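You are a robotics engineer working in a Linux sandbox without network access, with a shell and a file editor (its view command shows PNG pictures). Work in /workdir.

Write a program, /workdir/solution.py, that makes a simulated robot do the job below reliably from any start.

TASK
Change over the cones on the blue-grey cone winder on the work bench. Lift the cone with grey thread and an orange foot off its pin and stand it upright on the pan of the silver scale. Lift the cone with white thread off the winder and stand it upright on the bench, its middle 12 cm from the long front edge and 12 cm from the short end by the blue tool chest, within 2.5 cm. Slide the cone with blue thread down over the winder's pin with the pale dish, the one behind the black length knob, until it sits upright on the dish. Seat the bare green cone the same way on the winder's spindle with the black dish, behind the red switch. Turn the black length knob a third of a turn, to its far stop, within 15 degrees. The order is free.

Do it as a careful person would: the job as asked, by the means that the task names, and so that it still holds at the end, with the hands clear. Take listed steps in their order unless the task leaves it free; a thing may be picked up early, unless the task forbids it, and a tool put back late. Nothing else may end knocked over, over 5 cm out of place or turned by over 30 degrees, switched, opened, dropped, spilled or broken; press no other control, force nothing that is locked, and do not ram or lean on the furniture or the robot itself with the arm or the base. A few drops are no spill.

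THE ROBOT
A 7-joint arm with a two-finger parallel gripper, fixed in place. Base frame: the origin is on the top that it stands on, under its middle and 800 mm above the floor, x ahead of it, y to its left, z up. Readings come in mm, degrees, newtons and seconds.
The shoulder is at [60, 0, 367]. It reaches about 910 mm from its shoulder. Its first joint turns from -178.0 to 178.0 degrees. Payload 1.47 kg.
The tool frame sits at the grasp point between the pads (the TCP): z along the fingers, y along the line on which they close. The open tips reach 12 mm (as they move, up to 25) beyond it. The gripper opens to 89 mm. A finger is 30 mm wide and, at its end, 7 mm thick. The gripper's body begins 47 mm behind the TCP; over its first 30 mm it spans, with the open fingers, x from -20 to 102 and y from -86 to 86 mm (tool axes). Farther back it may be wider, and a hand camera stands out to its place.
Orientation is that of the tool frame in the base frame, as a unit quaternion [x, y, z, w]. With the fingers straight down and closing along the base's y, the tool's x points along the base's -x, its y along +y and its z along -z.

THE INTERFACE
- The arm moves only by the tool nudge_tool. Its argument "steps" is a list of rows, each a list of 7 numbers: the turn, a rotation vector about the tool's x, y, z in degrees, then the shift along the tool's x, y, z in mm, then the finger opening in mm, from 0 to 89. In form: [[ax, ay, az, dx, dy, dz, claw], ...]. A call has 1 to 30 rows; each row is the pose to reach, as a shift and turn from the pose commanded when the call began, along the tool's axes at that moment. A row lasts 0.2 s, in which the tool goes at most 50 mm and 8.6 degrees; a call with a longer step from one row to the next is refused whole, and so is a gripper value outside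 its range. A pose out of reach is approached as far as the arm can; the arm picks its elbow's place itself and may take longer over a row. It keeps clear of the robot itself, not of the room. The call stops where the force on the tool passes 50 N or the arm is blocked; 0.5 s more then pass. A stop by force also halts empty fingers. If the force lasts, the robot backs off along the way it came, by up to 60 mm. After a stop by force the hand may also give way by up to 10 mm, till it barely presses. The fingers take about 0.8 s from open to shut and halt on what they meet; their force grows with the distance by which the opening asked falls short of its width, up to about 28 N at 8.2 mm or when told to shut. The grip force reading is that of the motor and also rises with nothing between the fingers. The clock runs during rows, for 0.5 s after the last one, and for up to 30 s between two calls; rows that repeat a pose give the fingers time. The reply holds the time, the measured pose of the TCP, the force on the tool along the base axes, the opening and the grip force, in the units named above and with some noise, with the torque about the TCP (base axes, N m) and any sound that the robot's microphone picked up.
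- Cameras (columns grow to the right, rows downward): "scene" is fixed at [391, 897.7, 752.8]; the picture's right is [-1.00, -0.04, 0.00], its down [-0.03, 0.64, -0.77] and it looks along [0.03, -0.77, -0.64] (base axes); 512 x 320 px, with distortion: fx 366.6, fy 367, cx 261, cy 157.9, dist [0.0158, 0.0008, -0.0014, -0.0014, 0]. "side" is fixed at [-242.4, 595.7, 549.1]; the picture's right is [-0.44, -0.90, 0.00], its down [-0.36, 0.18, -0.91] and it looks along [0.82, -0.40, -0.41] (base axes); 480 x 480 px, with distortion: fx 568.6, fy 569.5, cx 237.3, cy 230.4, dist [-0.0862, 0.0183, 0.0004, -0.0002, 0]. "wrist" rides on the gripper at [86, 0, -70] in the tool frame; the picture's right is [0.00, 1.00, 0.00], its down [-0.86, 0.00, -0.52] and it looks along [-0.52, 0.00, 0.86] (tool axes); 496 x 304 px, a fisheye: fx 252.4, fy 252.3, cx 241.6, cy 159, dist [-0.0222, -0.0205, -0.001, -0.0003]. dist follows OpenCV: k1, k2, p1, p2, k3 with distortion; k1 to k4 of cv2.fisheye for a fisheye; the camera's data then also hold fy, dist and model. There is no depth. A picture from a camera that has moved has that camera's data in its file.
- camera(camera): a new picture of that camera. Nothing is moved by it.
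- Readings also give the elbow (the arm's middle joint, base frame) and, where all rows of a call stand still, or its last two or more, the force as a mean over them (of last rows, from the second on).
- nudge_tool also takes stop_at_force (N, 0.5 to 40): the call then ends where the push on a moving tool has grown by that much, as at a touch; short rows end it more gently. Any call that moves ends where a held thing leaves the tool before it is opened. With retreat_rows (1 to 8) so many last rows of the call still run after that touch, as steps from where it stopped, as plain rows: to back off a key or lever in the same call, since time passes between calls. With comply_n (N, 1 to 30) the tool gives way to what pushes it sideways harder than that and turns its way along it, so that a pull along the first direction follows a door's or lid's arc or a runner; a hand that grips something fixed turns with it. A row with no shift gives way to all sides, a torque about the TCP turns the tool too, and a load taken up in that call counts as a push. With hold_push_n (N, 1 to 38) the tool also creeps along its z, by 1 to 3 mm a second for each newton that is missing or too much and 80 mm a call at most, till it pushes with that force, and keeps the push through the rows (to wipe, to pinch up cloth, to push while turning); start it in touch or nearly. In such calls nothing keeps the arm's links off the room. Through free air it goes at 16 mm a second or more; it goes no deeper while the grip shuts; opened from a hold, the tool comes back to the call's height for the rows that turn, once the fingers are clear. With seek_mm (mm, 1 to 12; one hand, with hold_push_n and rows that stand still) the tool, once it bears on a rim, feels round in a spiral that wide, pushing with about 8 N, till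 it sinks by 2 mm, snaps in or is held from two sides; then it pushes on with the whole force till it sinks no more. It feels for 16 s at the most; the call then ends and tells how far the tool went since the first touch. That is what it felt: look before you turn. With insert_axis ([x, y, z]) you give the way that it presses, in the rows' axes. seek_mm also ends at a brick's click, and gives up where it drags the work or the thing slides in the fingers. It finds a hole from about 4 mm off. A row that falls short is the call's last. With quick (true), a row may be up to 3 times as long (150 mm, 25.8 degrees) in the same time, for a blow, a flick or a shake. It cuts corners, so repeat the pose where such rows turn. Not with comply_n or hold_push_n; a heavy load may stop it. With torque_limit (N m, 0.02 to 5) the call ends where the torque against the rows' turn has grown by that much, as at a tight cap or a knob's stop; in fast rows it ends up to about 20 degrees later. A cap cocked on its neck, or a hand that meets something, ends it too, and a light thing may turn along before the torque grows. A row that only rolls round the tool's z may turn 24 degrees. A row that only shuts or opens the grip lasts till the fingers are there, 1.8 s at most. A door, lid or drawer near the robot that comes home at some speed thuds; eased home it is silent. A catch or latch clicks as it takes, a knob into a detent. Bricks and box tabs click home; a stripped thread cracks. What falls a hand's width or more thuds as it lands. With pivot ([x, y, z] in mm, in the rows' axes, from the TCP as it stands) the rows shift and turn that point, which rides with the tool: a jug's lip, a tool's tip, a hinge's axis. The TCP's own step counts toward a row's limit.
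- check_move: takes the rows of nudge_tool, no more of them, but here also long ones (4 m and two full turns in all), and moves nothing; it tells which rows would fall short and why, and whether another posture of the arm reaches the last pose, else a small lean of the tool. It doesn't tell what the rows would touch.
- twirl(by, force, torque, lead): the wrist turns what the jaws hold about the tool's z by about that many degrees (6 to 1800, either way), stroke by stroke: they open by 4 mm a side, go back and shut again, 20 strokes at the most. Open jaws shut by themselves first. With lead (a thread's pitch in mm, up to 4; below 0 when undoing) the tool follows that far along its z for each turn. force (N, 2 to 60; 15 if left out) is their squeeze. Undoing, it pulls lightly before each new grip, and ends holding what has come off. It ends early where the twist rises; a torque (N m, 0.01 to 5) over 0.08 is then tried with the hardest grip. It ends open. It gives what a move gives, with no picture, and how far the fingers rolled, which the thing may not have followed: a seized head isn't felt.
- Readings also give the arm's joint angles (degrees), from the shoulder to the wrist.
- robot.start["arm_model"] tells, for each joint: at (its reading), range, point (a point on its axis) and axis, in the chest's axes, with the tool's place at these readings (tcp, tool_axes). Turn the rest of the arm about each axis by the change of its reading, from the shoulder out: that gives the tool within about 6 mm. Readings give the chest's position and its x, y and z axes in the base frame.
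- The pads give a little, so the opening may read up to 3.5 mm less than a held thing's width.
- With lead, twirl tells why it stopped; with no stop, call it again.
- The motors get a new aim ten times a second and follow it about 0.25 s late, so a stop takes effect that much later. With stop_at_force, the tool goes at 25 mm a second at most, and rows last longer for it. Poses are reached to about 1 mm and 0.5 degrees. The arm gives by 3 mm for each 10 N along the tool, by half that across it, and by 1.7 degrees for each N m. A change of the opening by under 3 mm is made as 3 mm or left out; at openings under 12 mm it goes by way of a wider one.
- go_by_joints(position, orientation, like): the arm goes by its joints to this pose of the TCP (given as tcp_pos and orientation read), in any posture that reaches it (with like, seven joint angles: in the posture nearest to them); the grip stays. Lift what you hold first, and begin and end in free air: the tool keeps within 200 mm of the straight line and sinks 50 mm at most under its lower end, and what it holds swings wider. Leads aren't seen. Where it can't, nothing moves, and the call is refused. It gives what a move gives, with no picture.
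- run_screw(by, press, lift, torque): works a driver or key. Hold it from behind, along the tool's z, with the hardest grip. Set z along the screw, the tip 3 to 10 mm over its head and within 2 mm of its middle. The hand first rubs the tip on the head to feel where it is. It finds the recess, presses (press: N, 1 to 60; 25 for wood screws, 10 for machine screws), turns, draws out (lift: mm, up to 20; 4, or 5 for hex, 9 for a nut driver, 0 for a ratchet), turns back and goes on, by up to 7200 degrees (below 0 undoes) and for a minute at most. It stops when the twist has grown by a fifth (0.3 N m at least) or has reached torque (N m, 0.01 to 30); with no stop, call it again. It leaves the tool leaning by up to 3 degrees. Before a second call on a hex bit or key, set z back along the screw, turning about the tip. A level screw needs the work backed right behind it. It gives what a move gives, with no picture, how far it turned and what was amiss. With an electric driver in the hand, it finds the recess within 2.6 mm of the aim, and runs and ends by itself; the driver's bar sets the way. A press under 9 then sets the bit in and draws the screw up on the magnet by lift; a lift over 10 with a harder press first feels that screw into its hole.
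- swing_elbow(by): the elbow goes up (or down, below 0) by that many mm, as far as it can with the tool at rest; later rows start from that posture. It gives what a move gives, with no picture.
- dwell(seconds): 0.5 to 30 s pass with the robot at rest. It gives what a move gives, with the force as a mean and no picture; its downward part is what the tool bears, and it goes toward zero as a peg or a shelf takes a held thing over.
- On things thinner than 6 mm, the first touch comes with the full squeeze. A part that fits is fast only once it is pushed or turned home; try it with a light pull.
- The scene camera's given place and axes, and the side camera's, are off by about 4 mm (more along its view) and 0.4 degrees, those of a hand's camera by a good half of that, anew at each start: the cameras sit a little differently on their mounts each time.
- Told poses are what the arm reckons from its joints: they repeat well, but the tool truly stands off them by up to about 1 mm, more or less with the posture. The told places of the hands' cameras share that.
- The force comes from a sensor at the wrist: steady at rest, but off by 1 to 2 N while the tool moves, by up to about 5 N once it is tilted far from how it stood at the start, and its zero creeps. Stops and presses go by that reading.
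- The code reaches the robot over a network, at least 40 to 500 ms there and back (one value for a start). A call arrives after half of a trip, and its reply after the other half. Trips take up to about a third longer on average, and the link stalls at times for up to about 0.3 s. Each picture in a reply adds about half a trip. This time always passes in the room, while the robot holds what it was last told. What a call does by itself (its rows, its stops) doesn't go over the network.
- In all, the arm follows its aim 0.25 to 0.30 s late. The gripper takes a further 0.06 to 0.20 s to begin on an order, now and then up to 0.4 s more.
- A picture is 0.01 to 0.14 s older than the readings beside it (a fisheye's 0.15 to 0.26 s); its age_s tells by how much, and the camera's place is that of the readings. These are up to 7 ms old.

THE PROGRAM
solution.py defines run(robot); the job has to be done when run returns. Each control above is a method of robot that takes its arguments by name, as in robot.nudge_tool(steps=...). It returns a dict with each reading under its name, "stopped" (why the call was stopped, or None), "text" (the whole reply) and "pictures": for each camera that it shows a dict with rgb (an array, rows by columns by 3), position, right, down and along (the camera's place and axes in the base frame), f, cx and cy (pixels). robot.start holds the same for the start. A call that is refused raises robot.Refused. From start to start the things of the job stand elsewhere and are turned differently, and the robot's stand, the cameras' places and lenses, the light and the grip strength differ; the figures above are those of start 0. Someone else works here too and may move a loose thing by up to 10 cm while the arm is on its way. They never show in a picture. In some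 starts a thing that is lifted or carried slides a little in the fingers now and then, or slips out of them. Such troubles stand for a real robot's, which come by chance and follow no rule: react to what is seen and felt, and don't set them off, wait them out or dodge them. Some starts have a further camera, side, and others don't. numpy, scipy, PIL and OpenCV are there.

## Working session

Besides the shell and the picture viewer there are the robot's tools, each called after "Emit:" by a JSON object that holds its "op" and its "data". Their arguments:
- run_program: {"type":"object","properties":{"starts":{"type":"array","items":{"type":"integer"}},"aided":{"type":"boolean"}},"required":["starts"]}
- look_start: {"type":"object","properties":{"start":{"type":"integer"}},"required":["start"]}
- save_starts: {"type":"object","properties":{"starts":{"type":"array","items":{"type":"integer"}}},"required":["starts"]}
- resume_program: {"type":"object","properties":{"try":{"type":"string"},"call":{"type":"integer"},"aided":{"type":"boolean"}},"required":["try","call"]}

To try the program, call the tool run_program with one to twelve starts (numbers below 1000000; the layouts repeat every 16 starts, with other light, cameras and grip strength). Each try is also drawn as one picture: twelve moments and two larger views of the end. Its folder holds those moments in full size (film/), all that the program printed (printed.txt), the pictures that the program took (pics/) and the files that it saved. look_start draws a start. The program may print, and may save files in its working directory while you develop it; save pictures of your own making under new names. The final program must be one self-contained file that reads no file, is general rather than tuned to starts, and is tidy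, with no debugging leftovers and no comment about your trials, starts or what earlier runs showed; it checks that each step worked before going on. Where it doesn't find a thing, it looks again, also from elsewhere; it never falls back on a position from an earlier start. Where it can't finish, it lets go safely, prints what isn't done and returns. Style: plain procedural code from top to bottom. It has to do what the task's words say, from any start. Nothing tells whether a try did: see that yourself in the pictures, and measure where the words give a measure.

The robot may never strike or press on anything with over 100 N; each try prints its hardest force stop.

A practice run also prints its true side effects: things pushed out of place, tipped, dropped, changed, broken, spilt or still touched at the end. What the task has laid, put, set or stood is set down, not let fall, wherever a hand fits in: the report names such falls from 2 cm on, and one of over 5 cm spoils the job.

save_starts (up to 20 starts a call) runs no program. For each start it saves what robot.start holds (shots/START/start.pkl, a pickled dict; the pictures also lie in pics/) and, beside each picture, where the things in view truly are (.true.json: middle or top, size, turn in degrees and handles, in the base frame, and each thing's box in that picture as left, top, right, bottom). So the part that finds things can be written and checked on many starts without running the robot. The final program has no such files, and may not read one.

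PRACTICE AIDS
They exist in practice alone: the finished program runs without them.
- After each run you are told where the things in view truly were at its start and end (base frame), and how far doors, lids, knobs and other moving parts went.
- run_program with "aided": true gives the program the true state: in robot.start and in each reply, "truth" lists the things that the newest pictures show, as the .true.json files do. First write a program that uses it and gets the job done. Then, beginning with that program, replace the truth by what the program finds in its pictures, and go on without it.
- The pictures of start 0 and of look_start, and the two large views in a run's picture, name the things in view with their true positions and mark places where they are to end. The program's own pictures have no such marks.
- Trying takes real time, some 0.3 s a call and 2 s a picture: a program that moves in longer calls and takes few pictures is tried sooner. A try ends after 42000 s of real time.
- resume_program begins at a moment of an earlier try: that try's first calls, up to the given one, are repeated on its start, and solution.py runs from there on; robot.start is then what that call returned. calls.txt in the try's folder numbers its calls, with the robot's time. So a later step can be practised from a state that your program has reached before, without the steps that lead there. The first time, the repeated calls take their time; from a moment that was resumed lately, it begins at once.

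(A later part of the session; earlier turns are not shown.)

```bash
cd /workdir && cat src/b_vision.py
```

```text
# ---------------------------------------------------------------- pictures

def camera_pose(pic, mount=None):
    """Place and axes of the camera; the hand's camera is corrected for how it sits on its mount."""
    axes = np.array([pic["right"], pic["down"], pic["along"]], float)
    eye = np.array(pic["position"], float)
    if not pic["on_hand"]:
        return eye, axes
    mount = state["mount"] if mount is None else mount
    return eye + mount[:3] @ axes, rotation(np.radians(mount[3:])) @ axes


def project(pic, points, mount=None):
    eye, axes = camera_pose(pic, mount)
    x, y, z = np.moveaxis((points - eye) @ axes.T, -1, 0)
    k = pic.get("dist", np.zeros(5))
    if pic.get("model") == "fisheye":
        r = np.hypot(x, y) + 1e-9
        t = np.minimum(np.arctan2(r, z), 1.4)
        s = t * (1 + t**2 * (k[0] + t**2 * (k[1] + t**2 * (k[2] + t**2 * k[3])))) / r
        u, v = x * s, y * s
    else:
        depth = np.maximum(z, 0.7 * np.hypot(x, y) + 1e-9)
        x, y = x / depth, y / depth
        r2 = x * x + y * y
        s = 1 + r2 * (k[0] + r2 * (k[1] + r2 * k[4]))
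        u = x * s + 2 * k[2] * x * y + k[3] * (r2 + 2 * x * x)
        v = y * s + 2 * k[3] * x * y + k[2] * (r2 + 2 * y * y)
    return np.stack([pic["cx"] + pic["f"] * u, pic["cy"] + pic.get("fy", pic["f"]) * v], -1)


def sample(image, uv, outside=0.0):
    return map_coordinates(image, [uv[..., 1], uv[..., 0]], order=1, cval=outside)


def in_view(pic, uv):
    return sample(pic["open"], uv) > 0.9


def colour_evidence(core, strength):
    """+1 inside a coloured patch, -1 outside, passing through 0 on its very edge."""
    core = cv2.morphologyEx(core.astype(np.float32), cv2.MORPH_OPEN, np.ones((2, 2)), anchor=(0, 0))
    weight = cv2.blur(core, (5, 5))
    full = cv2.blur(core * strength, (5, 5)) / np.maximum(weight, 1e-3)
    share = np.where(weight > 0.02, strength / np.maximum(full, 5), 0)
    return np.clip(3 * share - 1.5, -1, 1).astype(np.float32)


def prepare(raw, camera):
    """Add to a picture its white-balanced channels and the evidence for each colour."""
    pic = dict(raw, on_hand=camera == "wrist")
    rgb = np.asarray(raw["rgb"], np.float32)
    low, high = rgb.min(2), rgb.max(2)
    pale = (high - low < 0.2 * high) & (low > 70) & (high < 250)
    if pale.sum() > 500:
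        cast = np.median(rgb[pale] / rgb[pale].mean(1, keepdims=True), 0)
        rgb = rgb / (cast / np.array([1.03, 1.0, 0.97])).astype(np.float32)
    r, g, b = cv2.split(rgb)
    pic["channels"] = (r, g, b)
    pic["grey"] = (r + g + b) / 3
    pic["green"] = colour_evidence((g > 1.45 * r + 6) & (g > 1.05 * b), np.minimum(g - r, 4 * (g - 0.9 * b)))
    pic["orange"] = colour_evidence((g > 1.6 * b + 10) & (r > 1.28 * g) & (r < 2.6 * g), r - b)
    pic["blue"] = colour_evidence((b > 1.3 * g + 4) & (b > 1.35 * r) & (r > 0.6 * g), b - g)
    pic["red"] = colour_evidence((r > 1.9 * g + 15) & (g < 1.5 * b + 12), r - g)
    coloured = np.maximum.reduce([pic["green"], pic["orange"], pic["blue"]])
    pic["plain"] = -np.maximum(coloured, 0)
    hidden = np.zeros(r.shape, np.uint8)
    if pic["on_hand"]:
        v, u = np.indices(r.shape)
        fingers = (v > pic["cy"] + 0.08 * pic["f"]) & (high < 60) & (high - low < 14) & (coloured < 0)
        hidden = cv2.morphologyEx(fingers.astype(np.uint8), cv2.MORPH_OPEN, np.ones((7, 7)))
        hidden = cv2.dilate(hidden, np.ones((3, 3)))
        hidden[np.hypot(u - pic["cx"], v - pic["cy"]) > pic["f"]] = 1
    pic["open"] = 1 - hidden.astype(np.float32)
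    for name in ("green", "orange", "blue", "plain"):
        pic[name] = pic[name] * pic["open"]
    return pic


def plane_grid(centre, half, step, z):
    x, y = np.meshgrid(*[np.arange(c - half, c + half, step) for c in centre[:2]])
    return np.stack([x, y, np.full(x.shape, float(z))], -1)


def blob_places(pic, image, grid, least, count):
    """The places on a level grid where a picture-sized score peaks."""
    seen = cv2.GaussianBlur(sample(image, project(pic, grid)).astype(np.float32), (0, 0), 1.5)
    peaks = (seen >= cv2.dilate(seen, np.ones((9, 9)))) & (seen > least)
    return grid[peaks][np.argsort(-seen[peaks])[:count]]


def square_outline(centre, half, inset, z, step):
    """Points along the four sides of a rectangle, with their outward normals."""
    points, normals = [], []
    for i in (0, 1):
        for sign in (-1, 1):
            for t in np.arange(inset - half[1 - i], half[1 - i] - inset + 0.1, step):
                offset = np.zeros(3)
                offset[i], offset[1 - i] = sign * half[i], t
                points.append(offset + [centre[0], centre[1], z])
                normals.append(sign * np.eye(3)[i])
    return np.array(points), np.array(normals)


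def edge_offsets(pic, image, points, normals, reach, least):
    """How far along each normal the picture steps from light to dark; nan where it does not."""
    steps = np.linspace(-reach, reach, 41)
    uv = project(pic, points[:, None] + steps[:, None] * normals[:, None])
    drop = -gaussian_filter1d(sample(image, uv), 1.5, axis=1, order=1, mode="nearest")
    weight = np.maximum(drop - 0.6 * drop.max(1, keepdims=True), 0)
    weight *= np.abs(np.arange(41) - drop.argmax(1)[:, None]) < 8
    offsets = weight @ steps / (weight.sum(1) + 1e-9)
    good = in_view(pic, uv).all(1) & (np.maximum(drop, 0).sum(1) > least) & (np.abs(offsets) < 0.8 * reach)
    return np.where(good, offsets, np.nan)


# ---------------------------------------------------------------- winder, scale and bench

def winder_pattern():
    """Sample points on the front of the winder's deck and the colours that they have."""
    x, y = [a.ravel() for a in np.meshgrid(np.arange(-232.0, 66, 6), np.arange(-172.0, -66, 6))]
    points = np.stack([x, y, np.full(x.shape, DECK_Z)], -1)
    colours = np.tile([125.0, 150.0, 160.0], (len(x), 1))
    for (cx, cy), colour in ((KNOB, (20, 20, 20)), (SWITCH, (200, 30, 35))):
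        colours[np.maximum(np.abs(x - cx), np.abs(y - cy)) < LABEL_HALF] = 220
        knob = np.hypot(x - cx, y - cy) < 14
        colours[knob] = colour
        points[knob, 2] = 87
    return points, colours


def winder_match(pic, poses):
    points, colours = winder_pattern()
    uv = project(pic, np.array([placed(pose, points) for pose in poses]))
    seen = np.stack([sample(channel, uv) for channel in pic["channels"]], -1)
    mix = np.array([[0.33, 0.33, 0.33], [1.5, -0.75, -0.75]]).T
    seen, colours = seen @ mix, colours @ mix
    shown = in_view(pic, uv)[..., None]
    count = shown.sum(1, keepdims=True) + 1e-6
    seen = (seen - (seen * shown).sum(1, keepdims=True) / count) * shown
    colours = colours - colours.mean(0)
    return (seen * colours).sum((1, 2)) / np.sqrt((seen**2).sum((1, 2)) * (colours**2).sum() + 1e-6)


def spot_winder(pics):
    """The winder's pose from its red switch and the two labels, or None."""
    best, best_pose = 0.55, None
    for pic in pics:
        for red in blob_places(pic, np.maximum(pic["red"], 0), plane_grid((0, 0), 1100, 5, 88), 0.25, 6):
            poses = [(*(red - spin(yaw) @ [*SWITCH, 0])[:2], yaw) for yaw in range(-180, 180, 3)]
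            start = np.array(poses[np.argmax(winder_match(pic, poses))])
            pose, match = climb(lambda pose: winder_match(pic, [pose])[0], start, [5, 5, 2])
            if match > best:
                best, best_pose = match, pose
    return best_pose


def measure_winder(pics):
    """Fit the winder's pose and the hand camera's seat on its mount to the edges of the labels."""
    outlines = [square_outline(centre, (LABEL_HALF, LABEL_HALF), 5, DECK_Z, 3) for centre in (KNOB, SWITCH)]
    points, normals = [np.vstack(part) for part in zip(*outlines)]
    spread = np.array([2.5, 2.5, 2.5, 0.25, 0.25, 0.25])
    for reach in (9.0, 5.0, 4.0):
        pose, found = state["winder"], []
        for pic in pics:
            p, n = placed(pose, points), normals @ spin(pose[2]).T
            offsets = edge_offsets(pic, pic["channels"][0], p, n, reach, 35)
            good = np.isfinite(offsets)
            if good.sum() > 40:
                uv = project(pic, p + np.nan_to_num(offsets)[:, None] * n)
                along = project(pic, p + np.cross(UP, n)) - project(pic, p)
                square = along[:, ::-1] * [1, -1] / np.linalg.norm(along, axis=1, keepdims=True)
                found.append((pic, points[good], normals[good], uv[good], square[good]))
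        if not found:
            return False

        def misses(x):
            shifts = x[10:].reshape(-1, 3)
            pixels = [((project(pic, placed(x[:3], p + x[9] * n) + shift, x[3:9]) - uv) * square).sum(1)
                      for (pic, p, n, uv, square), shift in zip(found, shifts)]
            pixels = np.concatenate(pixels)
            return np.r_[pixels / (1 + (pixels / 0.7)**2)**0.45, x[3:9] / spread, x[9:] / 0.6]

        fit = least_squares(misses, np.r_[pose, state["mount"], np.zeros(1 + 3 * len(found))], max_nfev=15)
        state["winder"], state["mount"] = fit.x[:3], fit.x[3:9]
    return np.mean(np.abs(fit.fun) < 0.4) > 0.6


def read_knob(pic):
    """How far the length knob is turned, clockwise from pointing to the winder's back; or None."""
    ring = np.arange(20) * np.pi / 10
    base = [(13 * np.cos(t), 13 * np.sin(t), z) for t in ring for z in (DECK_Z, 86)]
    wing = [(x, y, z) for x in (-4.5, 4.5) for y in (-11, 19) for z in (86, 101)]
    mark = [(x, y, 101) for x in (-1.2, 1.2) for y in (9, 19)]
    middle, side = project(pic, np.array([on_winder(*KNOB, 88), on_winder(KNOB[0] + 10, KNOB[1], 88)]))
    zoom = 25 / np.linalg.norm(side - middle)
    window = cv2.warpAffine(pic["grey"], np.c_[zoom * np.eye(2), 85 - zoom * middle], (170, 170))
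    angles, scores = np.arange(-30, 330, 2), []
    for angle in angles:
        drawn = np.ones((140, 140), np.float32)
        for part, shade in ((base, 0), (wing, 0), (mark, 1)):
            uv = project(pic, placed(state["winder"], placed((*KNOB, -angle), part)))
            hull = cv2.convexHull(np.round(((uv - middle) * zoom + 70) * 16).astype(np.int32))
            cv2.fillConvexPoly(drawn, hull, shade, shift=4)
        scores.append(cv2.matchTemplate(window, cv2.GaussianBlur(drawn, (0, 0), 1.5), cv2.TM_CCOEFF_NORMED).max())
    return float(angles[np.argmax(scores)]) if max(scores) > 0.7 else None


def scale_match(pic, poses):
    """How much of the scale's outline shows as an edge at each pose."""
    points, normals = square_outline((0, 0), SCALE_HALF, 18, PAN[2], 9)
    offsets = np.array([-3.0, 0.0, 3.0])[:, None, None] * normals + points
    uv = project(pic, np.array([placed(pose, offsets) for pose in poses]))
    inner, middle, outer = np.moveaxis(sample(pic["grey"], uv), 1, 0)
    contrast = np.maximum(np.abs(inner - outer), np.maximum(inner, outer) - middle)
    return (np.tanh(contrast / 25) * in_view(pic, uv).all(1)).mean(1)


def find_scale(pic):
    """The scale's pose from its dark tare button, its outline and its display, or None."""
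    spots = cv2.morphologyEx(pic["grey"], cv2.MORPH_BLACKHAT, np.ones((17, 17))) * pic["open"]
    grid = plane_grid(pic["position"], 600, 3, PAN[2])
    display = np.array([(x, y, PAN[2]) for x in range(-24, 25, 4) for y in range(-92, -75, 4)], float)
    pan = np.array([(x, y, PAN[2]) for x in range(-70, 71, 14) for y in (-65, -55, -45, 60, 70, 80)], float)
    best, best_pose = 0.6, None
    for spot in blob_places(pic, spots, grid, 35, 60):
        poses = [(*(spot - spin(yaw) @ [*TARE_BUTTON, 0])[:2], yaw) for yaw in range(-180, 180, 2)]
        scores = scale_match(pic, poses)
        if scores.max() < 0.5:
            continue
        start = np.array(poses[np.argmax(scores)])
        pose, match = climb(lambda pose: scale_match(pic, [pose])[0], start, [2, 2, 1])
        digits, metal = [sample(spots, project(pic, placed(pose, part))) for part in (display, pan)]
        if match > best and np.percentile(digits, 90) > 25 and np.median(metal) < 12:
            best, best_pose = match, pose
    return best_pose


def find_bench_edge(pic, outward, span):
    """The bench's edge that faces the given way from the winder, as (normal, distance), or None."""
    distances = np.arange(200.0, 900.0, 2.0)
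    best = (0.0, None, None)
    for yaw in np.arange(-12, 12.1, 1.0):
        normal = spin(state["winder"][2] + yaw) @ outward
        line = on_winder(0, 0, 0) + np.linspace(*span, 40)[:, None] * np.cross(UP, normal)
        uv = project(pic, line + distances[:, None, None] * normal)
        grey = np.where(in_view(pic, uv), sample(pic["grey"], uv), np.nan)
        step = np.nan_to_num((grey[:-4] - grey[4:]) / (grey[:-4] + 1))
        bench = np.nan_to_num(grey[:-4]) > 0.55 * np.percentile(pic["grey"], 90)
        support = (np.clip(step, 0, 0.5) * bench).mean(1)
        strong = np.flatnonzero(support > 0.25)
        if len(strong):
            i = strong[0] + np.argmax(support[strong[0]:strong[0] + 6])
            if support[i] > best[0]:
                best = (support[i], line + distances[i + 2] * normal, normal)
    _, points, normal = best
    if points is None:
        return None
    offsets = edge_offsets(pic, pic["grey"], points, np.tile(normal, (len(points), 1)), 10.0, 40)
    good = np.isfinite(offsets)
    if good.sum() < 15:
        return None
    edge = (points + offsets[:, None] * normal)[good, :2].astype(np.float32)
    dx, dy, x, y = cv2.fitLine(edge, cv2.DIST_L1, 0, 0.01, 0.01).ravel()
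    fitted = np.array([-dy, dx, 0.0]) * np.sign(np.array([-dy, dx, 0.0]) @ normal)
    return fitted, fitted @ [x, y, 0.0]


# ---------------------------------------------------------------- cones

BORE, PLASTIC, BODY = 0, 1, 2


def cone_pieces(kind):
    """The cone as convex pieces: the rings (height, radius) of each and the part that it belongs to."""
    r = RADIUS[kind]
    heights = (26.5, 55, 84, 113, 143)
    if kind == "green":
        rings = [(h, 18.7 - 0.033 * h) for h in (*heights, 153, 164)]
    else:
        rings = [(h, r + 0.7 - 0.009 * h) for h in heights] + [(153, 0.87 * r), (164, 14.3)]
    foot, tip = [(1, 46.0), (24, 31.3), (28, 19.0)], [(164, 13.3), (CONE_HEIGHT, 13.0)]
    return [(foot, PLASTIC), *[(rings[i:i + 2], BODY) for i in range(4)], (rings[4:], BODY), (tip, PLASTIC)]


def cone_outlines(pic, kind, foot, axis):
    """The pieces' points in the picture with their parts, the farthest piece first."""
    angles = np.arange(28)[:, None] * np.pi / 14
    first, second = across(axis)
    circle = np.cos(angles) * first + np.sin(angles) * second
    eye_height = (camera_pose(pic)[0] - foot) @ axis
    pieces = sorted(cone_pieces(kind), key=lambda piece: min(eye_height - piece[0][0][0],
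                                                             piece[0][-1][0] - eye_height))
    if eye_height > CONE_HEIGHT:
        pieces.append(([(CONE_HEIGHT, 11.5)], BORE))
    rings = np.array([ring for piece, _ in pieces for ring in piece])
    uv = project(pic, foot + rings[:, :1, None] * axis + rings[:, 1:, None] * circle)
    groups = np.split(uv, np.cumsum([len(piece) for piece, _ in pieces])[:-1])
    return [(group.reshape(-1, 2), part) for group, (_, part) in zip(groups, pieces)]


def cone_window(pic, kind, foot, axis):
    """The part of the picture round a cone, resampled to a handy size."""
    uv = np.vstack([points for points, _ in cone_outlines(pic, kind, foot, axis)])
    margin = 8 + 0.15 * np.ptp(uv, axis=0).max()
    low = np.maximum(uv.min(0) - margin, -30)
    high = np.minimum(uv.max(0) + margin, np.array(pic["grey"].shape[::-1]) + 30)
    if (high - low).min() < 10:
        return None
    zoom = min(3.0, 330 / np.sqrt(np.prod(high - low)))
    warp = np.c_[zoom * np.eye(2), -zoom * low]
    size = tuple(int(n) for n in (high - low) * zoom)
    return pic, low, zoom, [cv2.warpAffine(pic[name], warp, size) for name in (*COLOURS[kind], "open")]


def cone_evidence(windows, kind, foot, axis):
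    """For the plastic and the body of a drawn cone: the colour evidence under it and its area in view, in pixels."""
    sums = np.zeros(4)
    for pic, low, zoom, (plastic, body, shown) in windows:
        drawn = np.zeros(shown.shape, np.uint8)
        for uv, part in cone_outlines(pic, kind, foot, axis):
            hull = cv2.convexHull(np.round((uv - low) * zoom * 16).astype(np.int32))
            cv2.fillConvexPoly(drawn, hull, part, shift=4)
        first, second = drawn == PLASTIC, drawn == BODY
        sums += np.array([plastic[first].sum(), body[second].sum(), shown[first].sum(), shown[second].sum()]) / zoom**2
    return sums[:2], sums[2:]


def fit_cone(pics, kind, foot, axis, shifts, turns=()):
    """Shift and turn a cone, along and about the given directions, till it covers its colours.

    Returns its foot, its axis and how well it matches, from -1 to 1.
    """
    moves = np.array([np.r_[3 * s, 0, 0, 0] for s in shifts] + [np.r_[0, 0, 0, 0.03 * t] for t in turns])

    def moved(x):
        step = x @ moves
        return foot + step[:3], rotation(step[3:]) @ axis

    for size in (2.0, 0.6):
        windows = [w for w in (cone_window(pic, kind, foot, axis) for pic in pics) if w]
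        x, _ = climb(lambda x: cone_evidence(windows, kind, *moved(x))[0].sum(),
                     np.zeros(len(moves)), np.full(len(moves), size))
        foot, axis = moved(x)
    evidence, area = cone_evidence(windows, kind, foot, axis)
    plastic, body = evidence / (area + 20)
    if COLOURS[kind][1] == "plain":
        return foot, axis, min(evidence.sum() / (area[0] + 40), 1.2 + 3 * body)
    return foot, axis, min(evidence.sum() / (area.sum() + 40), plastic + 0.2, body + 0.2)


def support_height(points):
    """The height of what a cone stands on at these places: bench, scale, deck or dish."""
    points = np.asarray(points, float)
    x, y, _ = np.moveaxis(local(state["winder"], points), -1, 0)
    z = np.where((DECK_X[0] < x) & (x < DECK_X[1]) & (DECK_Y[0] < y) & (y < DECK_Y[1]), DECK_Z, 0.0)
    for seat in (PIN, SPINDLE):
        z = np.where(np.hypot(x - seat[0], y - seat[1]) < 55, seat[2], z)
    if state["scale"] is not None:
        z = np.where((np.abs(local(state["scale"], points)[..., :2]) < SCALE_HALF).all(-1), PAN[2], z)
    return z


def is_lying(axis):
    return axis[2] < 0.8


def cone_guesses(pics, kind, centre, reach):
    """The likeliest few poses, standing or lying, from the colours at a few points of each."""
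    foot_colour, body_colour = COLOURS[kind]
    r = RADIUS[kind]
    probes = [(8, 37, 1.0), (8, -37, 1.0), (14, 0, 0.5), (8, 58, -0.5), (8, -58, -0.5), (-22, 0, -0.2), (169, 0, 0.7)]
    body = [(60, 0), (90, 0.6 * r), (90, -0.6 * r), (120, 0), (145, 0)]
    heights, sides = np.array([p[:2] for p in probes] + body).T
    weights = np.array([p[2] for p in probes])
    slope = np.arctan((FOOT_RADIUS - r) / 145)
    ways = np.radians(np.arange(0, 360, 10))
    lying = np.c_[np.cos(ways) * np.cos(slope), np.sin(ways) * np.cos(slope), np.full(len(ways), -np.sin(slope))]
    places = plane_grid(centre, reach, 10, 0).reshape(-1, 3)
    places[:, 2] = support_height(places)
    guesses = []
    for axes, lift in ((UP[None], 0.0), (lying, 46.0)):
        feet = places + lift * UP
        feet = feet[np.any([sample(cv2.dilate(pic[foot_colour], np.ones((15, 15))), project(pic, feet)) > 0.5
                            for pic in pics], axis=0)]
        feet, axes = np.repeat(feet, len(axes), 0), np.tile(axes, (len(feet), 1))
        scores = np.zeros(len(feet))
        for pic in pics:
            side = np.cross(axes, feet - camera_pose(pic)[0])
            side /= np.linalg.norm(side, axis=1, keepdims=True) + 1e-9
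            uv = project(pic, feet[:, None] + heights[:, None] * axes[:, None] + sides[:, None] * side[:, None])
            scores += sample(pic[foot_colour], uv[:, :len(probes)]) @ weights
            scores += 0.6 * sample(pic[body_colour], uv[:, len(probes):]).sum(1)
        for _ in range(5):
            if len(scores) and scores.max() > 1.0:
                i = np.argmax(scores)
                guesses.append((feet[i], axes[i]))
                scores[(np.linalg.norm(feet - feet[i], axis=1) < 35) & (axes @ axes[i] > 0.8)] = 0
    return guesses


def rest_cone(pics, kind, foot, axis):
    """Fit a cone that stands or lies on a level top near the given pose."""
    if is_lying(axis):
        return fit_cone(pics, kind, foot, axis, np.eye(3)[:2], [UP])
    for _ in range(2):
        height = support_height(foot)
        foot, axis, match = fit_cone(pics, kind, np.r_[foot[:2], height], UP, np.eye(3)[:2])
        if support_height(foot) == height:
            break
    return foot, axis, match


def shows_cone(pic, foot, axis):
    """Whether the picture takes in the cone's foot and most of its length."""
    seen = in_view(pic, project(pic, foot + np.linspace(10, 160, 6)[:, None] * axis))
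    return seen[0] and seen.sum() >= 4


def without_cones(pic, kinds):
    """The picture with these cones blanked out."""
    keep = np.ones(pic["open"].shape, np.uint8)
    for kind in kinds:
        for uv, _ in cone_outlines(pic, kind, *state["cones"][kind]):
            cv2.fillConvexPoly(keep, cv2.convexHull(np.round(uv).astype(np.int32)), 0)
    keep = cv2.erode(keep, np.ones((3, 3)))
    return dict(pic, **{name: pic[name] * keep for name in ("green", "orange", "blue", "plain", "open")})


def find_cone(pics, kind, centre, reach):
    """The cone's pose as these pictures show it, within reach of the centre; or None."""
    others = [name for name in state["cones"] if name != kind]
    masked = [without_cones(pic, others) for pic in pics]

    def best_of(guesses):
        fits = [rest_cone(masked, kind, *guess) for guess in guesses]
        return max([fit for fit in fits if any(shows_cone(pic, *fit[:2]) for pic in pics)],
                   key=lambda fit: fit[2], default=(None, None, 0.0))

    best = best_of([state["cones"][kind]] if kind in state["cones"] else [])
    if best[2] < 0.72:
        best = max(best, best_of(cone_guesses(masked, kind, centre, reach)), key=lambda fit: fit[2])
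    if best[2] > 0.3:
        foot, axis, match = fit_cone(masked, kind, *best[:2], np.eye(3), across(best[1]))
        lowest = min(foot[2] - FOOT_RADIUS * np.hypot(*axis[:2]), (foot + 145 * axis)[2] - RADIUS[kind])
        if (match > best[2] + 0.04 and angle_between(axis, best[1]) < 40
                and lowest > min(support_height(foot), DECK_Z) - 4):
            best = foot, axis, match
    return best[:2] if best[2] > 0.58 else None
```

```bash
cd /workdir && cat src/c_arm.py
```

```text
# ---------------------------------------------------------------- the arm and the room round it

def tool_axes(yaw, pitch):
    """The tool's axes, as columns, when it points along this heading and this far below level."""
    along = spin(yaw) @ [np.cos(np.radians(pitch)), 0, -np.sin(np.radians(pitch))]
    side = spin(yaw)[:, 1]
    return np.column_stack([np.cross(side, along), side, along])


def from_shoulder(point):
    return np.asarray(point) - state["shoulder"]


def arm_pose(joints):
    """The tool's place and axes at these joint angles, then each joint's place and axis."""
    model = state["arm"]
    turn, shift, points, axes = np.eye(3), state["chest"], [], []
    for angle, zero, point, axis in zip(joints, model["at"], np.array(model["point"]), np.array(model["axis"])):
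        points.append(turn @ point + shift)
        axes.append(turn @ axis)
        step = rotation(axis * np.radians(angle - zero))
        turn, shift = turn @ step, shift + turn @ (point - step @ point)
    return turn @ model["tcp"] + shift, turn @ np.array(model["tool_axes"]).T, np.array(points), np.array(axes)


def solve_arm(p, R, joints, rounds):
    """Joint angles near the given ones that bring the tool to a pose, and by how much they miss it."""
    low, high = np.array(state["arm"]["range"]).T
    joints = np.array(joints, float)
    for count in range(rounds):
        place, axes, points, hinges = arm_pose(joints)
        miss = np.r_[p - place, 300 * rotation_vector(R @ axes.T)]
        jacobian = np.vstack([np.cross(hinges, place - points).T, 300 * hinges.T])
        inverse = jacobian.T @ np.linalg.inv(jacobian @ jacobian.T + (4 + 0.05 * miss @ miss) * np.eye(6))
        pull = 0.5 * (np.maximum(low + 20 - joints, 0) - np.maximum(joints - high + 20, 0))
        pull[2] -= 0.3 * joints[2]
        step = np.degrees(inverse @ miss) + (count < 0.6 * rounds) * (pull - inverse @ jacobian @ pull)
        joints = np.clip(joints + step * min(1, 23 / (np.abs(step).max() + 1e-9)), low + 2, high - 2)
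    return joints, np.linalg.norm(miss)


def usual_posture(p, R):
    """Joint angles for a pose with the elbow up; None if they would be cramped or at full stretch."""
    azimuth = heading(from_shoulder(p - 247 * R[:, 2]))
    roll = (azimuth - heading(np.cross(R[:, 1], UP))) % 360 - 180
    joints, miss = solve_arm(p, R, [azimuth, 0, 0, 90, 0, 70, np.clip(roll, -165, 165)], 40)
    return joints if miss < 1 and joints[3] > 35 and joints[5] > 15 and abs(joints[6]) < 167 else None


def rod(a, b, radius, step=6):
    """A row of balls (x, y, z, radius) from a to b."""
    count = int(np.linalg.norm(b - a) / step) + 2
    return np.c_[np.linspace(a, b, count), np.full(count, radius)]


def cone_balls(kind, foot, axis):
    angles = np.arange(14)[:, None] * np.pi / 7
    first, second = across(axis)
    rim = foot + 9 * axis + 37 * (np.cos(angles) * first + np.sin(angles) * second)
    r = RADIUS[kind]
    return np.vstack([np.c_[rim, np.full(14, 10.0)], rod(foot + 32 * axis, foot + (162 - r) * axis, r, 12),
                      [[*(foot + 158 * axis), 14]]])


def slab(pose, xs, ys, top):
    """A layer of balls under a level top."""
    x, y = np.meshgrid(*[np.linspace(a + 10, b - 10, int((b - a) / 20)) for a, b in (xs, ys)])
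    return np.c_[placed(pose, np.c_[x.ravel(), y.ravel(), np.full(x.size, top - 11)]), np.full(x.size, 12.0)]


def obstacles(but=None):
    """The winder, the scale and the cones as balls."""
    guide = on_winder(*GUIDE_POST, GUIDE_Z)
    balls = [slab(state["winder"], DECK_X, DECK_Y, top) for top in (DECK_Z, DECK_Z / 2)]
    balls += [rod(on_winder(*GUIDE_POST, DECK_Z), guide, 3), rod(guide, on_winder(*PIN[:2], GUIDE_Z), 3),
              rod(on_winder(*PIN), on_winder(*PIN[:2], PIN_TOP - 3), 3),
              rod(on_winder(*SPINDLE), on_winder(*SPINDLE[:2], SPINDLE_TOP - 10), 10),
              [[*on_winder(*TENSION_DISC), 12], [*on_winder(*KNOB, 86), 22], [*on_winder(*SWITCH, 86), 22]]]
    if state["scale"] is not None:
        balls.append(slab(state["scale"], *[(-half, half) for half in SCALE_HALF], PAN[2]))
    return np.vstack(balls + [cone_balls(kind, *pose) for kind, pose in state["cones"].items() if kind != but])


def ball_gap(these, those):
    return (cdist(these[:, :3], those[:, :3]) - these[:, 3:] - those[:, 3]).min()


def hand_boxes(opening):
    """The gripper, its camera and its fingers as boxes in the tool's frame: centres and half sizes."""
    inner = opening / 2
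    tip = np.sqrt(55**2 - (inner - 9)**2) - 30
    boxes = [(-21, 21, -52, 52, -75, -47), (-28, 28, -54, 54, -115, -75), (-38, 38, -56, 56, -185, -115),
             (-44, 44, -44, 44, -290, -185), (-58, -30, -18, 18, -123, -84), (70, 105, -14, 14, -101, -66),
             (30, 75, -6, 6, -133, -90)]
    for half, thick, root, end in ((15, 7, 40, 0), (8, 12, 46, 6), (9, 27, 66, 44), (9, 42, 105, 62)):
        boxes += [(-half, half, inner, inner + thick, tip - root, tip - end),
                  (-half, half, -inner - thick, -inner, tip - root, tip - end)]
    boxes = np.array(boxes, float)
    return (boxes[:, ::2] + boxes[:, 1::2]) / 2, (boxes[:, 1::2] - boxes[:, ::2]) / 2


def hand_gap(p, R, opening, balls):
    """The least distance from the hand at this pose to the balls and to the bench."""
    centres, halves = hand_boxes(opening)
    bench = (p[2] + centres @ R[2] - halves @ np.abs(R[2])).min()
    points = (balls[:, :3] - p) @ R
    near = (np.abs(points - [25, 0, -130]) < [150, 160, 230]).all(1)
    beyond = np.abs(points[near, None] - centres) - halves
    gaps = np.linalg.norm(np.maximum(beyond, 0), axis=2) + np.minimum(beyond.max(2), 0) - balls[near, 3:]
    return min(bench, gaps.min(initial=50))


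def arm_gap(joints, balls):
    points = arm_pose(joints)[2]
    links = np.vstack([rod(points[3], points[5], 50, 30), rod(points[5], points[6], 52, 30)])
    return min(ball_gap(links, balls), (links[:, 2] - links[:, 3]).min())


def held_pose(p, R):
    """The foot and axis of the held cone when the tool is at this pose."""
    pitch = np.radians(state["held"]["pitch"])
    return p + R @ state["held"]["foot"], -R @ [np.cos(pitch), 0, np.sin(pitch)]


def poses_along(path, step, turn):
    """Poses from the present one through those of the path, at most so many mm and degrees apart."""
    poses, (p0, R0) = [], (state["p"], state["R"])
    for p, R in path:
        vector = rotation_vector(R0.T @ R)
        count = int(max(np.linalg.norm(p - p0) / step, np.degrees(np.linalg.norm(vector)) / turn)) + 1
        poses += [(p0 + (p - p0) * t, R0 @ rotation(vector * t)) for t in np.arange(1, count + 1) / count]
        p0, R0 = p, R
    return poses


def path_gaps(path, balls, step):
    """How near the hand and what it holds come to anything, pose by pose along a path."""
    gaps = []
    for p, R in poses_along(path, step, 8):
        gap = hand_gap(p, R, state["width"] if state["held"] else max(state["width"], state["claw"]), balls)
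        if state["held"]:
            load = cone_balls(state["held"]["kind"], *held_pose(p, R))
            gap = min(gap, ball_gap(load, balls), (load[:, 2] - load[:, 3]).min())
        gaps.append(gap)
    return np.array(gaps)


def arm_follows(path, balls):
    """Whether the arm can follow a path from its present posture, with its links clear."""
    joints = state["joints"]
    for p, R in poses_along(path, 40, 10):
        joints, miss = solve_arm(p, R, joints, 8)
        if miss > 5 or abs(joints[6]) > 171 or arm_gap(joints, balls) < 0:
            return False
    return True


def plan_route(p, R):
    """A short, low path to a pose that keeps well clear of everything; or None."""
    balls = obstacles()
    p0, R0 = state["p"], state["R"]
    vector = rotation_vector(R0.T @ R)
    front = spin(state["winder"][2]) @ [0, -1, 0]

    def waypoint(t, z, detour=0):
        return np.r_[(p0 + (p - p0) * t + detour * front)[:2], z], R0 @ rotation(vector * t)

    paths = [[(p, R)]]
    if path_gaps(paths[0], balls, 20).min() < 35:
        paths += [[waypoint(first, z), waypoint(0.5, z, detour), waypoint(last, z), (p, R)]
                  for z in max(p0[2], p[2]) + np.array([0, 40, 90, 160]) for detour in (0, 120)
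                  for first in (0, 0.3) for last in (0.6, 1)]
    rated = []
    for path in paths:
        gaps = path_gaps(path, balls, 20)
        if gaps.min() > min(3, gaps[-1] - 1):
            rated.append((len(gaps) + 0.04 * np.sum(np.maximum(35 - gaps, 0)**2), path))
    for _, path in sorted(rated, key=lambda item: item[0])[:8]:
        if arm_follows(path, balls):
            return path
    return None


# ---------------------------------------------------------------- orders to the robot

def note(reply):
    state["p"] = np.array(reply["tcp_pos"], float)
    state["R"] = Rotation.from_quat(reply["orientation"]).as_matrix()
    state["joints"], state["width"] = reply["joint angles"], reply["gripper_width"]


def command(control, **arguments):
    """Give an order that moves the arm. Returns why it stopped, or None."""
    try:
        reply = control(**arguments)
    except state["robot"].Refused as refusal:
        raise Trouble(f"the robot refused a move ({refusal})")
    note(reply)
    if state["held"] and (state["width"] < 15 or "left the tool" in (reply["stopped"] or "")):
        kind, foot = state["held"]["kind"], held_pose(state["p"], state["R"])[0]
        state["cones"][kind] = np.r_[foot[:2], support_height(foot)], UP
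        state["held"] = None
        state["unsure"].add(kind)
        raise Trouble(f"the {kind} cone slipped out of the fingers")
    return reply["stopped"]


def move(path, step=30, turn=6, **guard):
    """Take the tool through these poses. Returns whether it got to the last without being stopped."""
    poses = poses_along(path, step, turn)
    for first in range(0, len(poses), 30):
        p0, R0 = state["p"], state["R"]
        rows = [[*np.degrees(rotation_vector(R0.T @ R)), *((p - p0) @ R0), state["claw"]]
                for p, R in poses[first:first + 30]]
        if command(state["robot"].nudge_tool, steps=np.round(rows, 3).tolist(), **guard):
            return False
    return True


def go(path, step=30, **guard):
    if not move(path, step, **guard):
        raise Trouble("the arm was stopped on its way")


def set_fingers(opening):
    state["claw"] = float(opening)
    move([(state["p"], state["R"])])


def aloft(p):
    """A place high over everything, within easy reach, near p."""
    radius = np.hypot(p[0], p[1])
    return np.r_[p[:2] * np.clip(radius, 330, 540) / radius, 450.0]


def swing_to(p, R):
    """Rise, then go by the joints to a pose aloft, in the usual posture."""
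    joints = usual_posture(p, R)
    if joints is None:
        raise Trouble("a pose is out of reach")
    up = np.r_[state["p"][:2], max(state["p"][2], 380)]
    move([(up, state["R"]), (aloft(up), state["R"])])
    if state["p"][2] < 400:
        raise Trouble("the arm could not rise")
    if command(state["robot"].go_by_joints, position=p.tolist(), like=joints.tolist(),
               orientation=Rotation.from_matrix(R).as_quat().tolist()):
        raise Trouble("the arm was stopped on its way")


def travel(p, R):
    """Bring the tool through free air to a pose."""
    path = plan_route(p, R)
    if path is None:
        swing_to(aloft(p), R)
        path = plan_route(p, R)
    if path is None:
        raise Trouble("there is no clear way for the hand")
    go(path)


def look(camera="wrist"):
    return prepare(state["robot"].camera(camera=camera)["pictures"][camera], camera)
```

```bash
cd /workdir && cat src/d_task.py
```

```text
# ---------------------------------------------------------------- looking round

def view_pose(x, y, z, yaw):
    return on_winder(x, y, z), tool_axes(state["winder"][2] + yaw, 90)


def look_from(pose):
    travel(*pose)
    return look()


def find_winder():
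    """Find and measure the winder. Returns the pictures taken over the bench."""
    pics = [prepare(raw, camera) for camera, raw in state["robot"].start["pictures"].items()]
    for azimuth in (30, -20, 80, -70, 130, -120, None):
        state["winder"], state["mount"] = spot_winder(pics), np.zeros(6)
        if state["winder"] is not None and usual_posture(*view_pose(*VIEWS[0])) is not None:
            p, R = view_pose(*VIEWS[0])
            swing_to(aloft(p), R)
            pics = [look_from(view_pose(*view)) for view in VIEWS[:3]]
            state["winder"] = spot_winder(pics[1:])
            if state["winder"] is not None and measure_winder(pics):
                return pics
        if azimuth is not None:
            swing_to(aloft(spin(azimuth) @ [400, 0, 0]), tool_axes(azimuth - 40, 90))
            pics = [look("scene"), look()]
    state["winder"] = None
    raise Trouble("the winder was not found")


def first_found(find, pics):
    return next((found for found in map(find, pics) if found is not None), None)


def update_cones(pics, kinds):
    for kind in kinds:
        pose = find_cone(pics, kind, on_winder(0, -200, 0), 600)
        if pose is None:
            state["unsure"].add(kind)
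        else:
            state["cones"][kind] = pose
            state["unsure"].discard(kind)


def survey():
    """Find the winder, the scale, the bench's corner and the cones, from more places if need be."""
    pics = find_winder()
    edges = [None, None]
    for view in VIEWS[3:] + [None]:
        if state["scale"] is None:
            state["scale"] = first_found(find_scale, pics[1:] + pics[:1])
        for i, (outward, span) in enumerate((((0, -1, 0), (-320, 50)), ((-1, 0, 0), (200, 520)))):
            edges[i] = edges[i] or first_found(lambda pic: find_bench_edge(pic, outward, span), pics)
        update_cones(pics[-3:], [kind for kind in COLOURS if kind in state["unsure"]])
        if view is None or (state["scale"] is not None and all(edges) and not state["unsure"]):
            break
        pics.append(look_from(view_pose(*view)))
    state["edges"] = [edge for edge in edges if edge]


def search(kind):
    """Look for a cone, first where it was last and then all over the bench."""
    poses = [view_pose(*view) for view in VIEWS]
    if kind in state["cones"]:
        place = state["cones"][kind][0]
        out = level(from_shoulder(place))
        poses[:0] = [(aloft(place - 190 * out + side * np.cross(UP, out)) - 70 * UP, tool_axes(heading(out) - 25, 90))
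                     for side in (-70, 110)]
    pics = []
    for pose in poses:
        pics.append(look_from(pose))
        if len(pics) > 1:
            update_cones(pics[-2:], [kind])
            if kind not in state["unsure"]:
                return
    raise Trouble(f"the {kind} cone was not found")


def cone_shift(kind, pics):
    """Find a cone anew near its last place. Returns how far its middle is from there."""
    foot, axis = state["cones"][kind]
    pose = find_cone(pics, kind, foot, 170)
    if pose is None:
        state["unsure"].add(kind)
        raise Trouble(f"the {kind} cone is not where it was")
    state["cones"][kind] = pose
    return np.linalg.norm(pose[0] - foot + 85 * (pose[1] - axis))


def look_at_cone(kind):
    """Look till the cone is seen at rest. Returns the picture and whether it had been moved."""
    moved = False
    for count in range(8):
        pic = look()
        shift = cone_shift(kind, [pic])
        moved = moved or shift > 15
        if count and shift < 4:
            break
    return pic, moved


def measure_held():
    """See how the cone sits in the fingers now."""
    held, p, R = state["held"], state["p"], state["R"]
    foot, axis = held_pose(p, R)
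    new_foot, new_axis, match = fit_cone([look()], held["kind"], foot, axis, R.T, [R[:, 1]])
    if match > 0.7 and held["pitch"] < 120:
        grip = foot + (p - foot) @ axis * axis
        x, _, z = (new_axis + unit(grip - new_foot)) @ R
        pitch = np.degrees(np.arctan2(-z, -x))
        held["foot"] = (new_foot - p) @ R * [1, 0, 1]
        if abs(pitch - held["pitch"]) > 3:
            held["pitch"] = pitch


# ---------------------------------------------------------------- where things belong

def goal(kind):
    """Where the cone's foot is to stand; None if that place has not been found."""
    if kind == "grey":
        return None if state["scale"] is None else placed(state["scale"], PAN)
    if kind == "white":
        if len(state["edges"]) < 2:
            return None
        normals, distances = [np.array(part) for part in zip(*state["edges"])]
        return np.r_[np.linalg.solve(normals[:, :2], distances - EDGE_DISTANCE), 0.0]
    return on_winder(*(SPINDLE if kind == "green" else PIN))


def is_done(step):
    if step == "knob":
        return abs(state["knob"] - KNOB_TRAVEL) < TOLERANCE[step]
    if step in state["unsure"] or step not in state["cones"] or goal(step) is None:
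        return False
    foot, axis = state["cones"][step]
    return (flat_distance(foot, goal(step)) < TOLERANCE[step] and abs(foot[2] - goal(step)[2]) < 8
            and angle_between(axis, UP) < 6)


def in_the_way(step):
    """The cones that take up the place where this step's cone is to go."""
    if step == "knob":
        return []
    room = cone_balls(step, goal(step), UP)
    return [kind for kind, pose in state["cones"].items()
            if kind != step and ball_gap(room, cone_balls(kind, *pose)) < 12]


def threaded_on(foot, axis):
    """The seat, PIN or SPINDLE, whose shaft runs into this cone's foot; or None."""
    for seat, top in ((PIN, PIN_TOP), (SPINDLE, SPINDLE_TOP)):
        if flat_distance(foot, on_winder(*seat)) < 30 and foot[2] < top - 3 and not is_lying(axis):
            return seat
    return None


def free_spots():
    """Places on the open bench to stand the held cone for a while, the best first."""
    kind, balls = state["held"]["kind"], obstacles()
    goals = [goal(name) for name in COLOURS if goal(name) is not None]
    rated = []
    for spot in placed(state["winder"], [(x, y, 0) for x in range(-240, 101, 20) for y in range(-460, -239, 20)]):
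        if all(normal @ spot < distance - 75 for normal, distance in state["edges"]):
            gap = min(ball_gap(cone_balls(kind, spot, UP), balls), *[flat_distance(spot, g) - 95 for g in goals])
            rated.append((min(gap, 80) - 0.05 * flat_distance(spot, state["p"]), gap, spot))
    return [spot for _, gap, spot in sorted(rated, key=lambda item: -item[0]) if gap > 20]


# ---------------------------------------------------------------- taking and setting down

def is_side_grip(pitch):
    return abs(pitch - 90) > 30


def way_back(R):
    """The shift that draws the open hand off a cone."""
    return 15 * UP - 85 * level(R[:, 2]) if R[2, 2] > -0.7 else -80 * R[:, 2]


def yaw_choices(place):
    """Headings for the hand at a place, each with a penalty for being awkward."""
    if flat_distance(place, on_winder(*PIN)) < 30:
        return [(state["winder"][2] + yaw, 0.3 * rank) for rank, yaw in enumerate(PIN_YAWS)]
    azimuth = heading(from_shoulder(place))
    return [(azimuth - turn, 0.08 * abs(turn - 38)) for turn in range(13, 120, 5)]


def best_pose(choices, balls):
    """Of choices (p, R, opening, penalty, ...) for the hand round a cone, the roomiest that the arm reaches."""
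    rated = []
    for choice in choices:
        p, R, opening, penalty = choice[:4]
        gap = min(hand_gap(p + t * way_back(R), R, opening, balls) for t in (0, 0.15, 0.35, 0.6, 1))
        if gap > -3:
            rated.append((min(gap, 25) - penalty, choice))
    for _, choice in sorted(rated, key=lambda item: -item[0])[:40]:
        joints = usual_posture(*choice[:2])
        if joints is not None and arm_gap(joints, balls) > 3:
            return choice
    return None


def choose_grasp(kind):
    """How to take the cone as it now rests: (p, R, opening, penalty, pitch)."""
    foot, axis = state["cones"][kind]
    seat = threaded_on(foot, axis)
    if is_lying(axis):
        grips = [(heading(axis) + flip, pitch, height, 8, 0.02 * flip)
                 for flip, pitch in ((0, 25), (180, 155)) for height in (85, 100)]
    else:
        top = [(90, 128, 20 if kind == "blue" else 0)]
        side = [(35 if RADIUS[kind] < 24 else 28, height, 8 * (kind != "blue") + 0.05 * abs(height - 90))
                for height in (90, 80, 100)]
        grips = [(yaw, pitch, height, 0, penalty + awkward) for yaw, awkward in yaw_choices(foot)
                 for pitch, height, penalty in {PIN: side, SPINDLE: top, None: top + side}[seat]]
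    choices = []
    for yaw, pitch, height, short, penalty in grips:
        R = turn_onto(UP, axis) @ tool_axes(yaw, pitch)
        choices += [(foot + height * axis - short * R[:, 2], R, 2 * RADIUS[kind] + spare, penalty + tight, pitch)
                    for spare, tight in ((26, 0), (13, 7))]
    choice = best_pose(choices, obstacles(kind))
    if choice is None:
        raise Trouble(f"there is no room to take the {kind} cone")
    return choice


def approach(kind):
    """Bring the open hand up to a cone, following it if it has been moved. Returns the grasp."""
    for _ in range(4):
        p, R, state["claw"], _, _ = choose_grasp(kind)
        foot, axis = state["cones"][kind]
        if R[2, 2] > -0.7:
            yaw = heading(R[:, 2])
            travel(foot + spin(yaw) @ [-100, 0, 230], tool_axes(yaw, 65))
        else:
            travel(p + 1.75 * way_back(R), R)
        far, moved = look_at_cone(kind)
        if moved:
            continue
        p, R, state["claw"], _, _ = choose_grasp(kind)
        travel(p + way_back(R), R)
        near, moved = look_at_cone(kind)
        if not moved:
            cone_shift(kind, [far, near])
            return choose_grasp(kind)
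    raise Trouble(f"the {kind} cone does not keep still")


def take(kind):
    """Close the fingers on a cone where it rests."""
    p, R, state["claw"], _, pitch = approach(kind)
    travel(p + way_back(R), R)
    foot, axis = state["cones"][kind]
    state["unsure"].add(kind)
    move([(p, R)], step=10, stop_at_force=8)
    if np.linalg.norm(state["p"] - p) > 7:
        raise Trouble(f"the hand met something on its way to the {kind} cone")
    seen, _, match = fit_cone([look()], kind, foot, axis, np.eye(3)[:2])
    if pitch < 120 and (match < 0.4 or flat_distance(seen, foot) > 12):
        raise Trouble(f"the {kind} cone is not between the fingers")
    set_fingers(0)
    if abs(state["width"] - 2 * RADIUS[kind]) > 9:
        raise Trouble(f"the fingers missed the {kind} cone")
    state["held"] = {"kind": kind, "pitch": pitch, "foot": (foot - state["p"]) @ state["R"] * [1, 0, 1]}
    state["unsure"].discard(kind)
    del state["cones"][kind]


def holding_pose(foot, yaw, lean=0):
    """The tool's pose that puts the held cone's foot at a place, its top leaning back toward the hand."""
    R = tool_axes(yaw, state["held"]["pitch"] - lean)
    return foot - R @ state["held"]["foot"], R


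def pin_pose(yaw, back, height, lean):
    return holding_pose(on_winder(*PIN) + spin(yaw) @ [-back, 0, height], yaw, lean)


def tool_yaw():
    return heading(np.cross(state["R"][:, 1], UP))


def lift_clear():
    """Lift the held cone off its shaft, or up and away from what stands round it."""
    p, R = state["p"], state["R"]
    seat = threaded_on(*held_pose(p, R))
    if seat == PIN:
        yaw = tool_yaw()
        for way in (PIN_WAY[:1], PIN_WAY[1:3], PIN_WAY[3:]):
            go([pin_pose(yaw, *point) for point in way], step=6, stop_at_force=10)
            measure_held()
        return
    if seat == SPINDLE:
        go([(p + 15 * UP, R)], step=8, stop_at_force=10)
        go([(p + 150 * UP, R)], step=15)
    else:
        balls = obstacles()
        shifts = [np.zeros(3)] + [spin(yaw) @ [40, 0, 0] for yaw in range(0, 360, 15)]
        paths = [[(p + 8 * UP, R), (p + 45 * UP + shift, R), (p + 80 * UP + 2.5 * shift, R)] for shift in shifts]
        gaps = [path_gaps(path, balls, 10) for path in paths]
        go(paths[np.argmin([len(g) + np.mean(np.maximum(30 - g, 0)**2) for g in gaps])], step=8, stop_at_force=10)
    measure_held()


def choose_yaw(spot):
    """The heading for the hand to set the held cone down on a spot; None if there is no room."""
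    held = state["held"]
    flip = 180 * (held["pitch"] > 120)
    choice = best_pose([(*holding_pose(spot, yaw + flip), 2 * RADIUS[held["kind"]] + 20, awkward, yaw + flip)
                        for yaw, awkward in yaw_choices(spot)], obstacles())
    return choice and choice[4]


def lower_onto(spot, yaw):
    """Lower the held cone from over a spot till it is felt and seen to stand there."""
    for force in (4, 7, 10):
        p, R = holding_pose(spot, yaw)
        free = state["p"][2] < p[2] + 28 or move([(p + 25 * UP, R)], step=5, stop_at_force=force + 2)
        if free:
            below = np.r_[p[:2], min(p[2], state["p"][2]) - 12]
            free = move([(below, R)], step=2, stop_at_force=force)
        measure_held()
        if not free and held_pose(state["p"], state["R"])[0][2] < spot[2] + 10:
            return
    raise Trouble(f"the {state['held']['kind']} cone would not go down onto its place")


def release():
    """Open the fingers, draw back and see how the cone stands."""
    kind = state["held"]["kind"]
    state["cones"][kind] = held_pose(state["p"], state["R"])
    state["held"] = None
    state["unsure"].add(kind)
    set_fingers(2 * RADIUS[kind] + 20)
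    go([(state["p"] + way_back(state["R"]), state["R"])], step=15)
    cone_shift(kind, [look()])
    state["unsure"].discard(kind)


def put(spot):
    """Stand the held cone on a spot, over the shaft if there is one. Returns False if there is no room."""
    yaw = choose_yaw(spot)
    if yaw is None:
        return False
    seat = threaded_on(spot, UP)
    if seat == PIN:
        travel(*pin_pose(yaw, *PIN_WAY[-1]))
        for way in (PIN_WAY[2:], PIN_WAY[:2]):
            measure_held()
            go([pin_pose(yaw, *point) for point in reversed(way)], step=6, stop_at_force=10)
    else:
        over = spot + (SPINDLE_TOP - SPINDLE[2] if seat else 0) * UP
        travel(*holding_pose(over + 45 * UP, yaw))
        measure_held()
        go([holding_pose(over + 25 * UP, yaw)], step=6, stop_at_force=6)
    lower_onto(spot, yaw)
    release()
    return True


def park():
    """Stand the held cone on a free part of the bench."""
    for spot in free_spots()[:40:4]:
        if put(spot):
            return
    raise Trouble("there is no free place on the bench")


def move_cone(kind):
    """Take a cone to its place; or, if it can't go there as it is held, out of the way."""
    if kind in state["unsure"]:
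        search(kind)
    if is_done(kind):
        return
    take(kind)
    lift_clear()
    pitch = state["held"]["pitch"]
    suits = {"blue": pitch < 45, "green": not is_side_grip(pitch)}.get(kind, pitch < 120)
    if not (suits and not in_the_way(kind) and put(goal(kind))):
        park()


# ---------------------------------------------------------------- the length knob

def knob_pose(angle, height):
    """The tool over the knob's wing at this angle, leaning outward if it is a long reach."""
    knob = on_winder(*KNOB, 96)
    stretch = max(0, flat_distance(knob, state["shoulder"]) - 710)
    lean = rotation(np.cross(level(from_shoulder(knob)), UP) * stretch / 247)
    R = lean @ tool_axes(state["winder"][2] + 90 - angle, 90)
    return knob - (20 + height) * R[:, 2], R


def look_at_knob(angle):
    for height in (70, 100, 50):
        go([knob_pose(angle, height)])
        reading = read_knob(look())
        if reading is not None:
            state["knob"] = reading
            return reading
    raise Trouble("the length knob could not be read")


def turn_knob():
    """Take the knob's wing loosely and turn it clockwise till its stop is felt."""
    state["claw"] = 30.0
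    p, R = knob_pose(0, 70)
    clear = p + spin(state["winder"][2]) @ [40, -40, 130]
    travel(clear, R)
    angle = look_at_knob(0)
    if not is_done("knob"):
        if not -15 < angle < KNOB_TRAVEL:
            raise Trouble("the length knob points outside its scale")
        go([knob_pose(angle, 70)])
        go([knob_pose(angle, 0)], step=10, stop_at_force=8)
        set_fingers(0)
        if not 5 < state["width"] < 16:
            raise Trouble("the fingers missed the length knob")
        set_fingers(state["width"] + 3.5)
        move([knob_pose(a, 0) for a in np.linspace(angle, KNOB_TRAVEL + 25, 4)[1:]], turn=5.3, torque_limit=0.3)
        set_fingers(30)
        go([(p, state["R"])], step=15)
        look_at_knob(KNOB_TRAVEL)
        go([knob_pose(KNOB_TRAVEL / 2, 100)])
    go([(clear, R)])


# ---------------------------------------------------------------- the job

def let_go():
    """Set down what is held, on the bench unless it is caught on a shaft, and draw the hand back."""
    if state["held"] and not threaded_on(*held_pose(state["p"], state["R"])):
        try:
            park()
            return
        except Trouble as trouble:
            print(f"Setting the cone aside failed: {trouble}.")
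    if state["held"]:
        drop = held_pose(state["p"], state["R"])[0][2] + 15
        move([(state["p"] - drop * UP, state["R"])], step=4, stop_at_force=6)
        release()
    elif state["p"][2] < 340:
        if state["claw"] == 0 and state["width"] > 5:
            set_fingers(min(state["width"] + 18, 89))
        move([(state["p"] + way_back(state["R"]), state["R"])], step=10, stop_at_force=15)


def next_step(tries):
    """The first open step whose place is free; else one whose cone is in another's way; else None."""
    steps = [step for step in ORDER
             if not is_done(step) and tries[step] < MOST_TRIES and (step == "knob" or goal(step) is not None)]
    steps.sort(key=lambda step: tries[step] // 3)
    blocking = [kind for step in steps for kind in in_the_way(step)]
    ready = [step for step in steps if not in_the_way(step)] or [step for step in steps if step in blocking]
    return ready[0] if ready else None


def attempt(action, *arguments):
    """Do one step; if it goes wrong, say why and get the hand free again."""
    try:
        action(*arguments)
        return
    except Trouble as trouble:
        print(f"Trouble: {trouble}.")
    for _ in range(2):
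        try:
            let_go()
            return
        except Trouble as trouble:
            print(f"Trouble in letting go: {trouble}.")


def inspect():
    """Look over the bench again to see that every cone still stands where it was put."""
    pics = [look_from(view_pose(*view)) for view in reversed(VIEWS[:3])]
    scale = find_scale(pics[1])
    if scale is not None:
        state["scale"] = scale
    update_cones(pics, COLOURS)


def run(robot):
    start = robot.start
    chest = np.array(start["chest position"], float)
    state.update(robot=robot, arm=start["arm_model"], chest=chest, shoulder=chest + start["arm_model"]["point"][1],
                 claw=89.0, held=None, mount=np.zeros(6), winder=None, scale=None, edges=[], knob=0.0,
                 cones={}, unsure=set(COLOURS))
    note(start)
    attempt(survey)
    if state["winder"] is None:
        print("Not done: the whole job.")
        return
    tries = dict.fromkeys(ORDER, 0)
    while next_step(tries):
        while step := next_step(tries):
            tries[step] += 1
            if step == "knob":
                attempt(turn_knob)
            else:
                attempt(move_cone, step)
        attempt(inspect)
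    left = ["length knob" if step == "knob" else f"{step} cone" for step in ORDER if not is_done(step)]
    print(f"Not done: {', '.join(left)}." if left else "The cones are changed over and the length knob is at its stop.")
```

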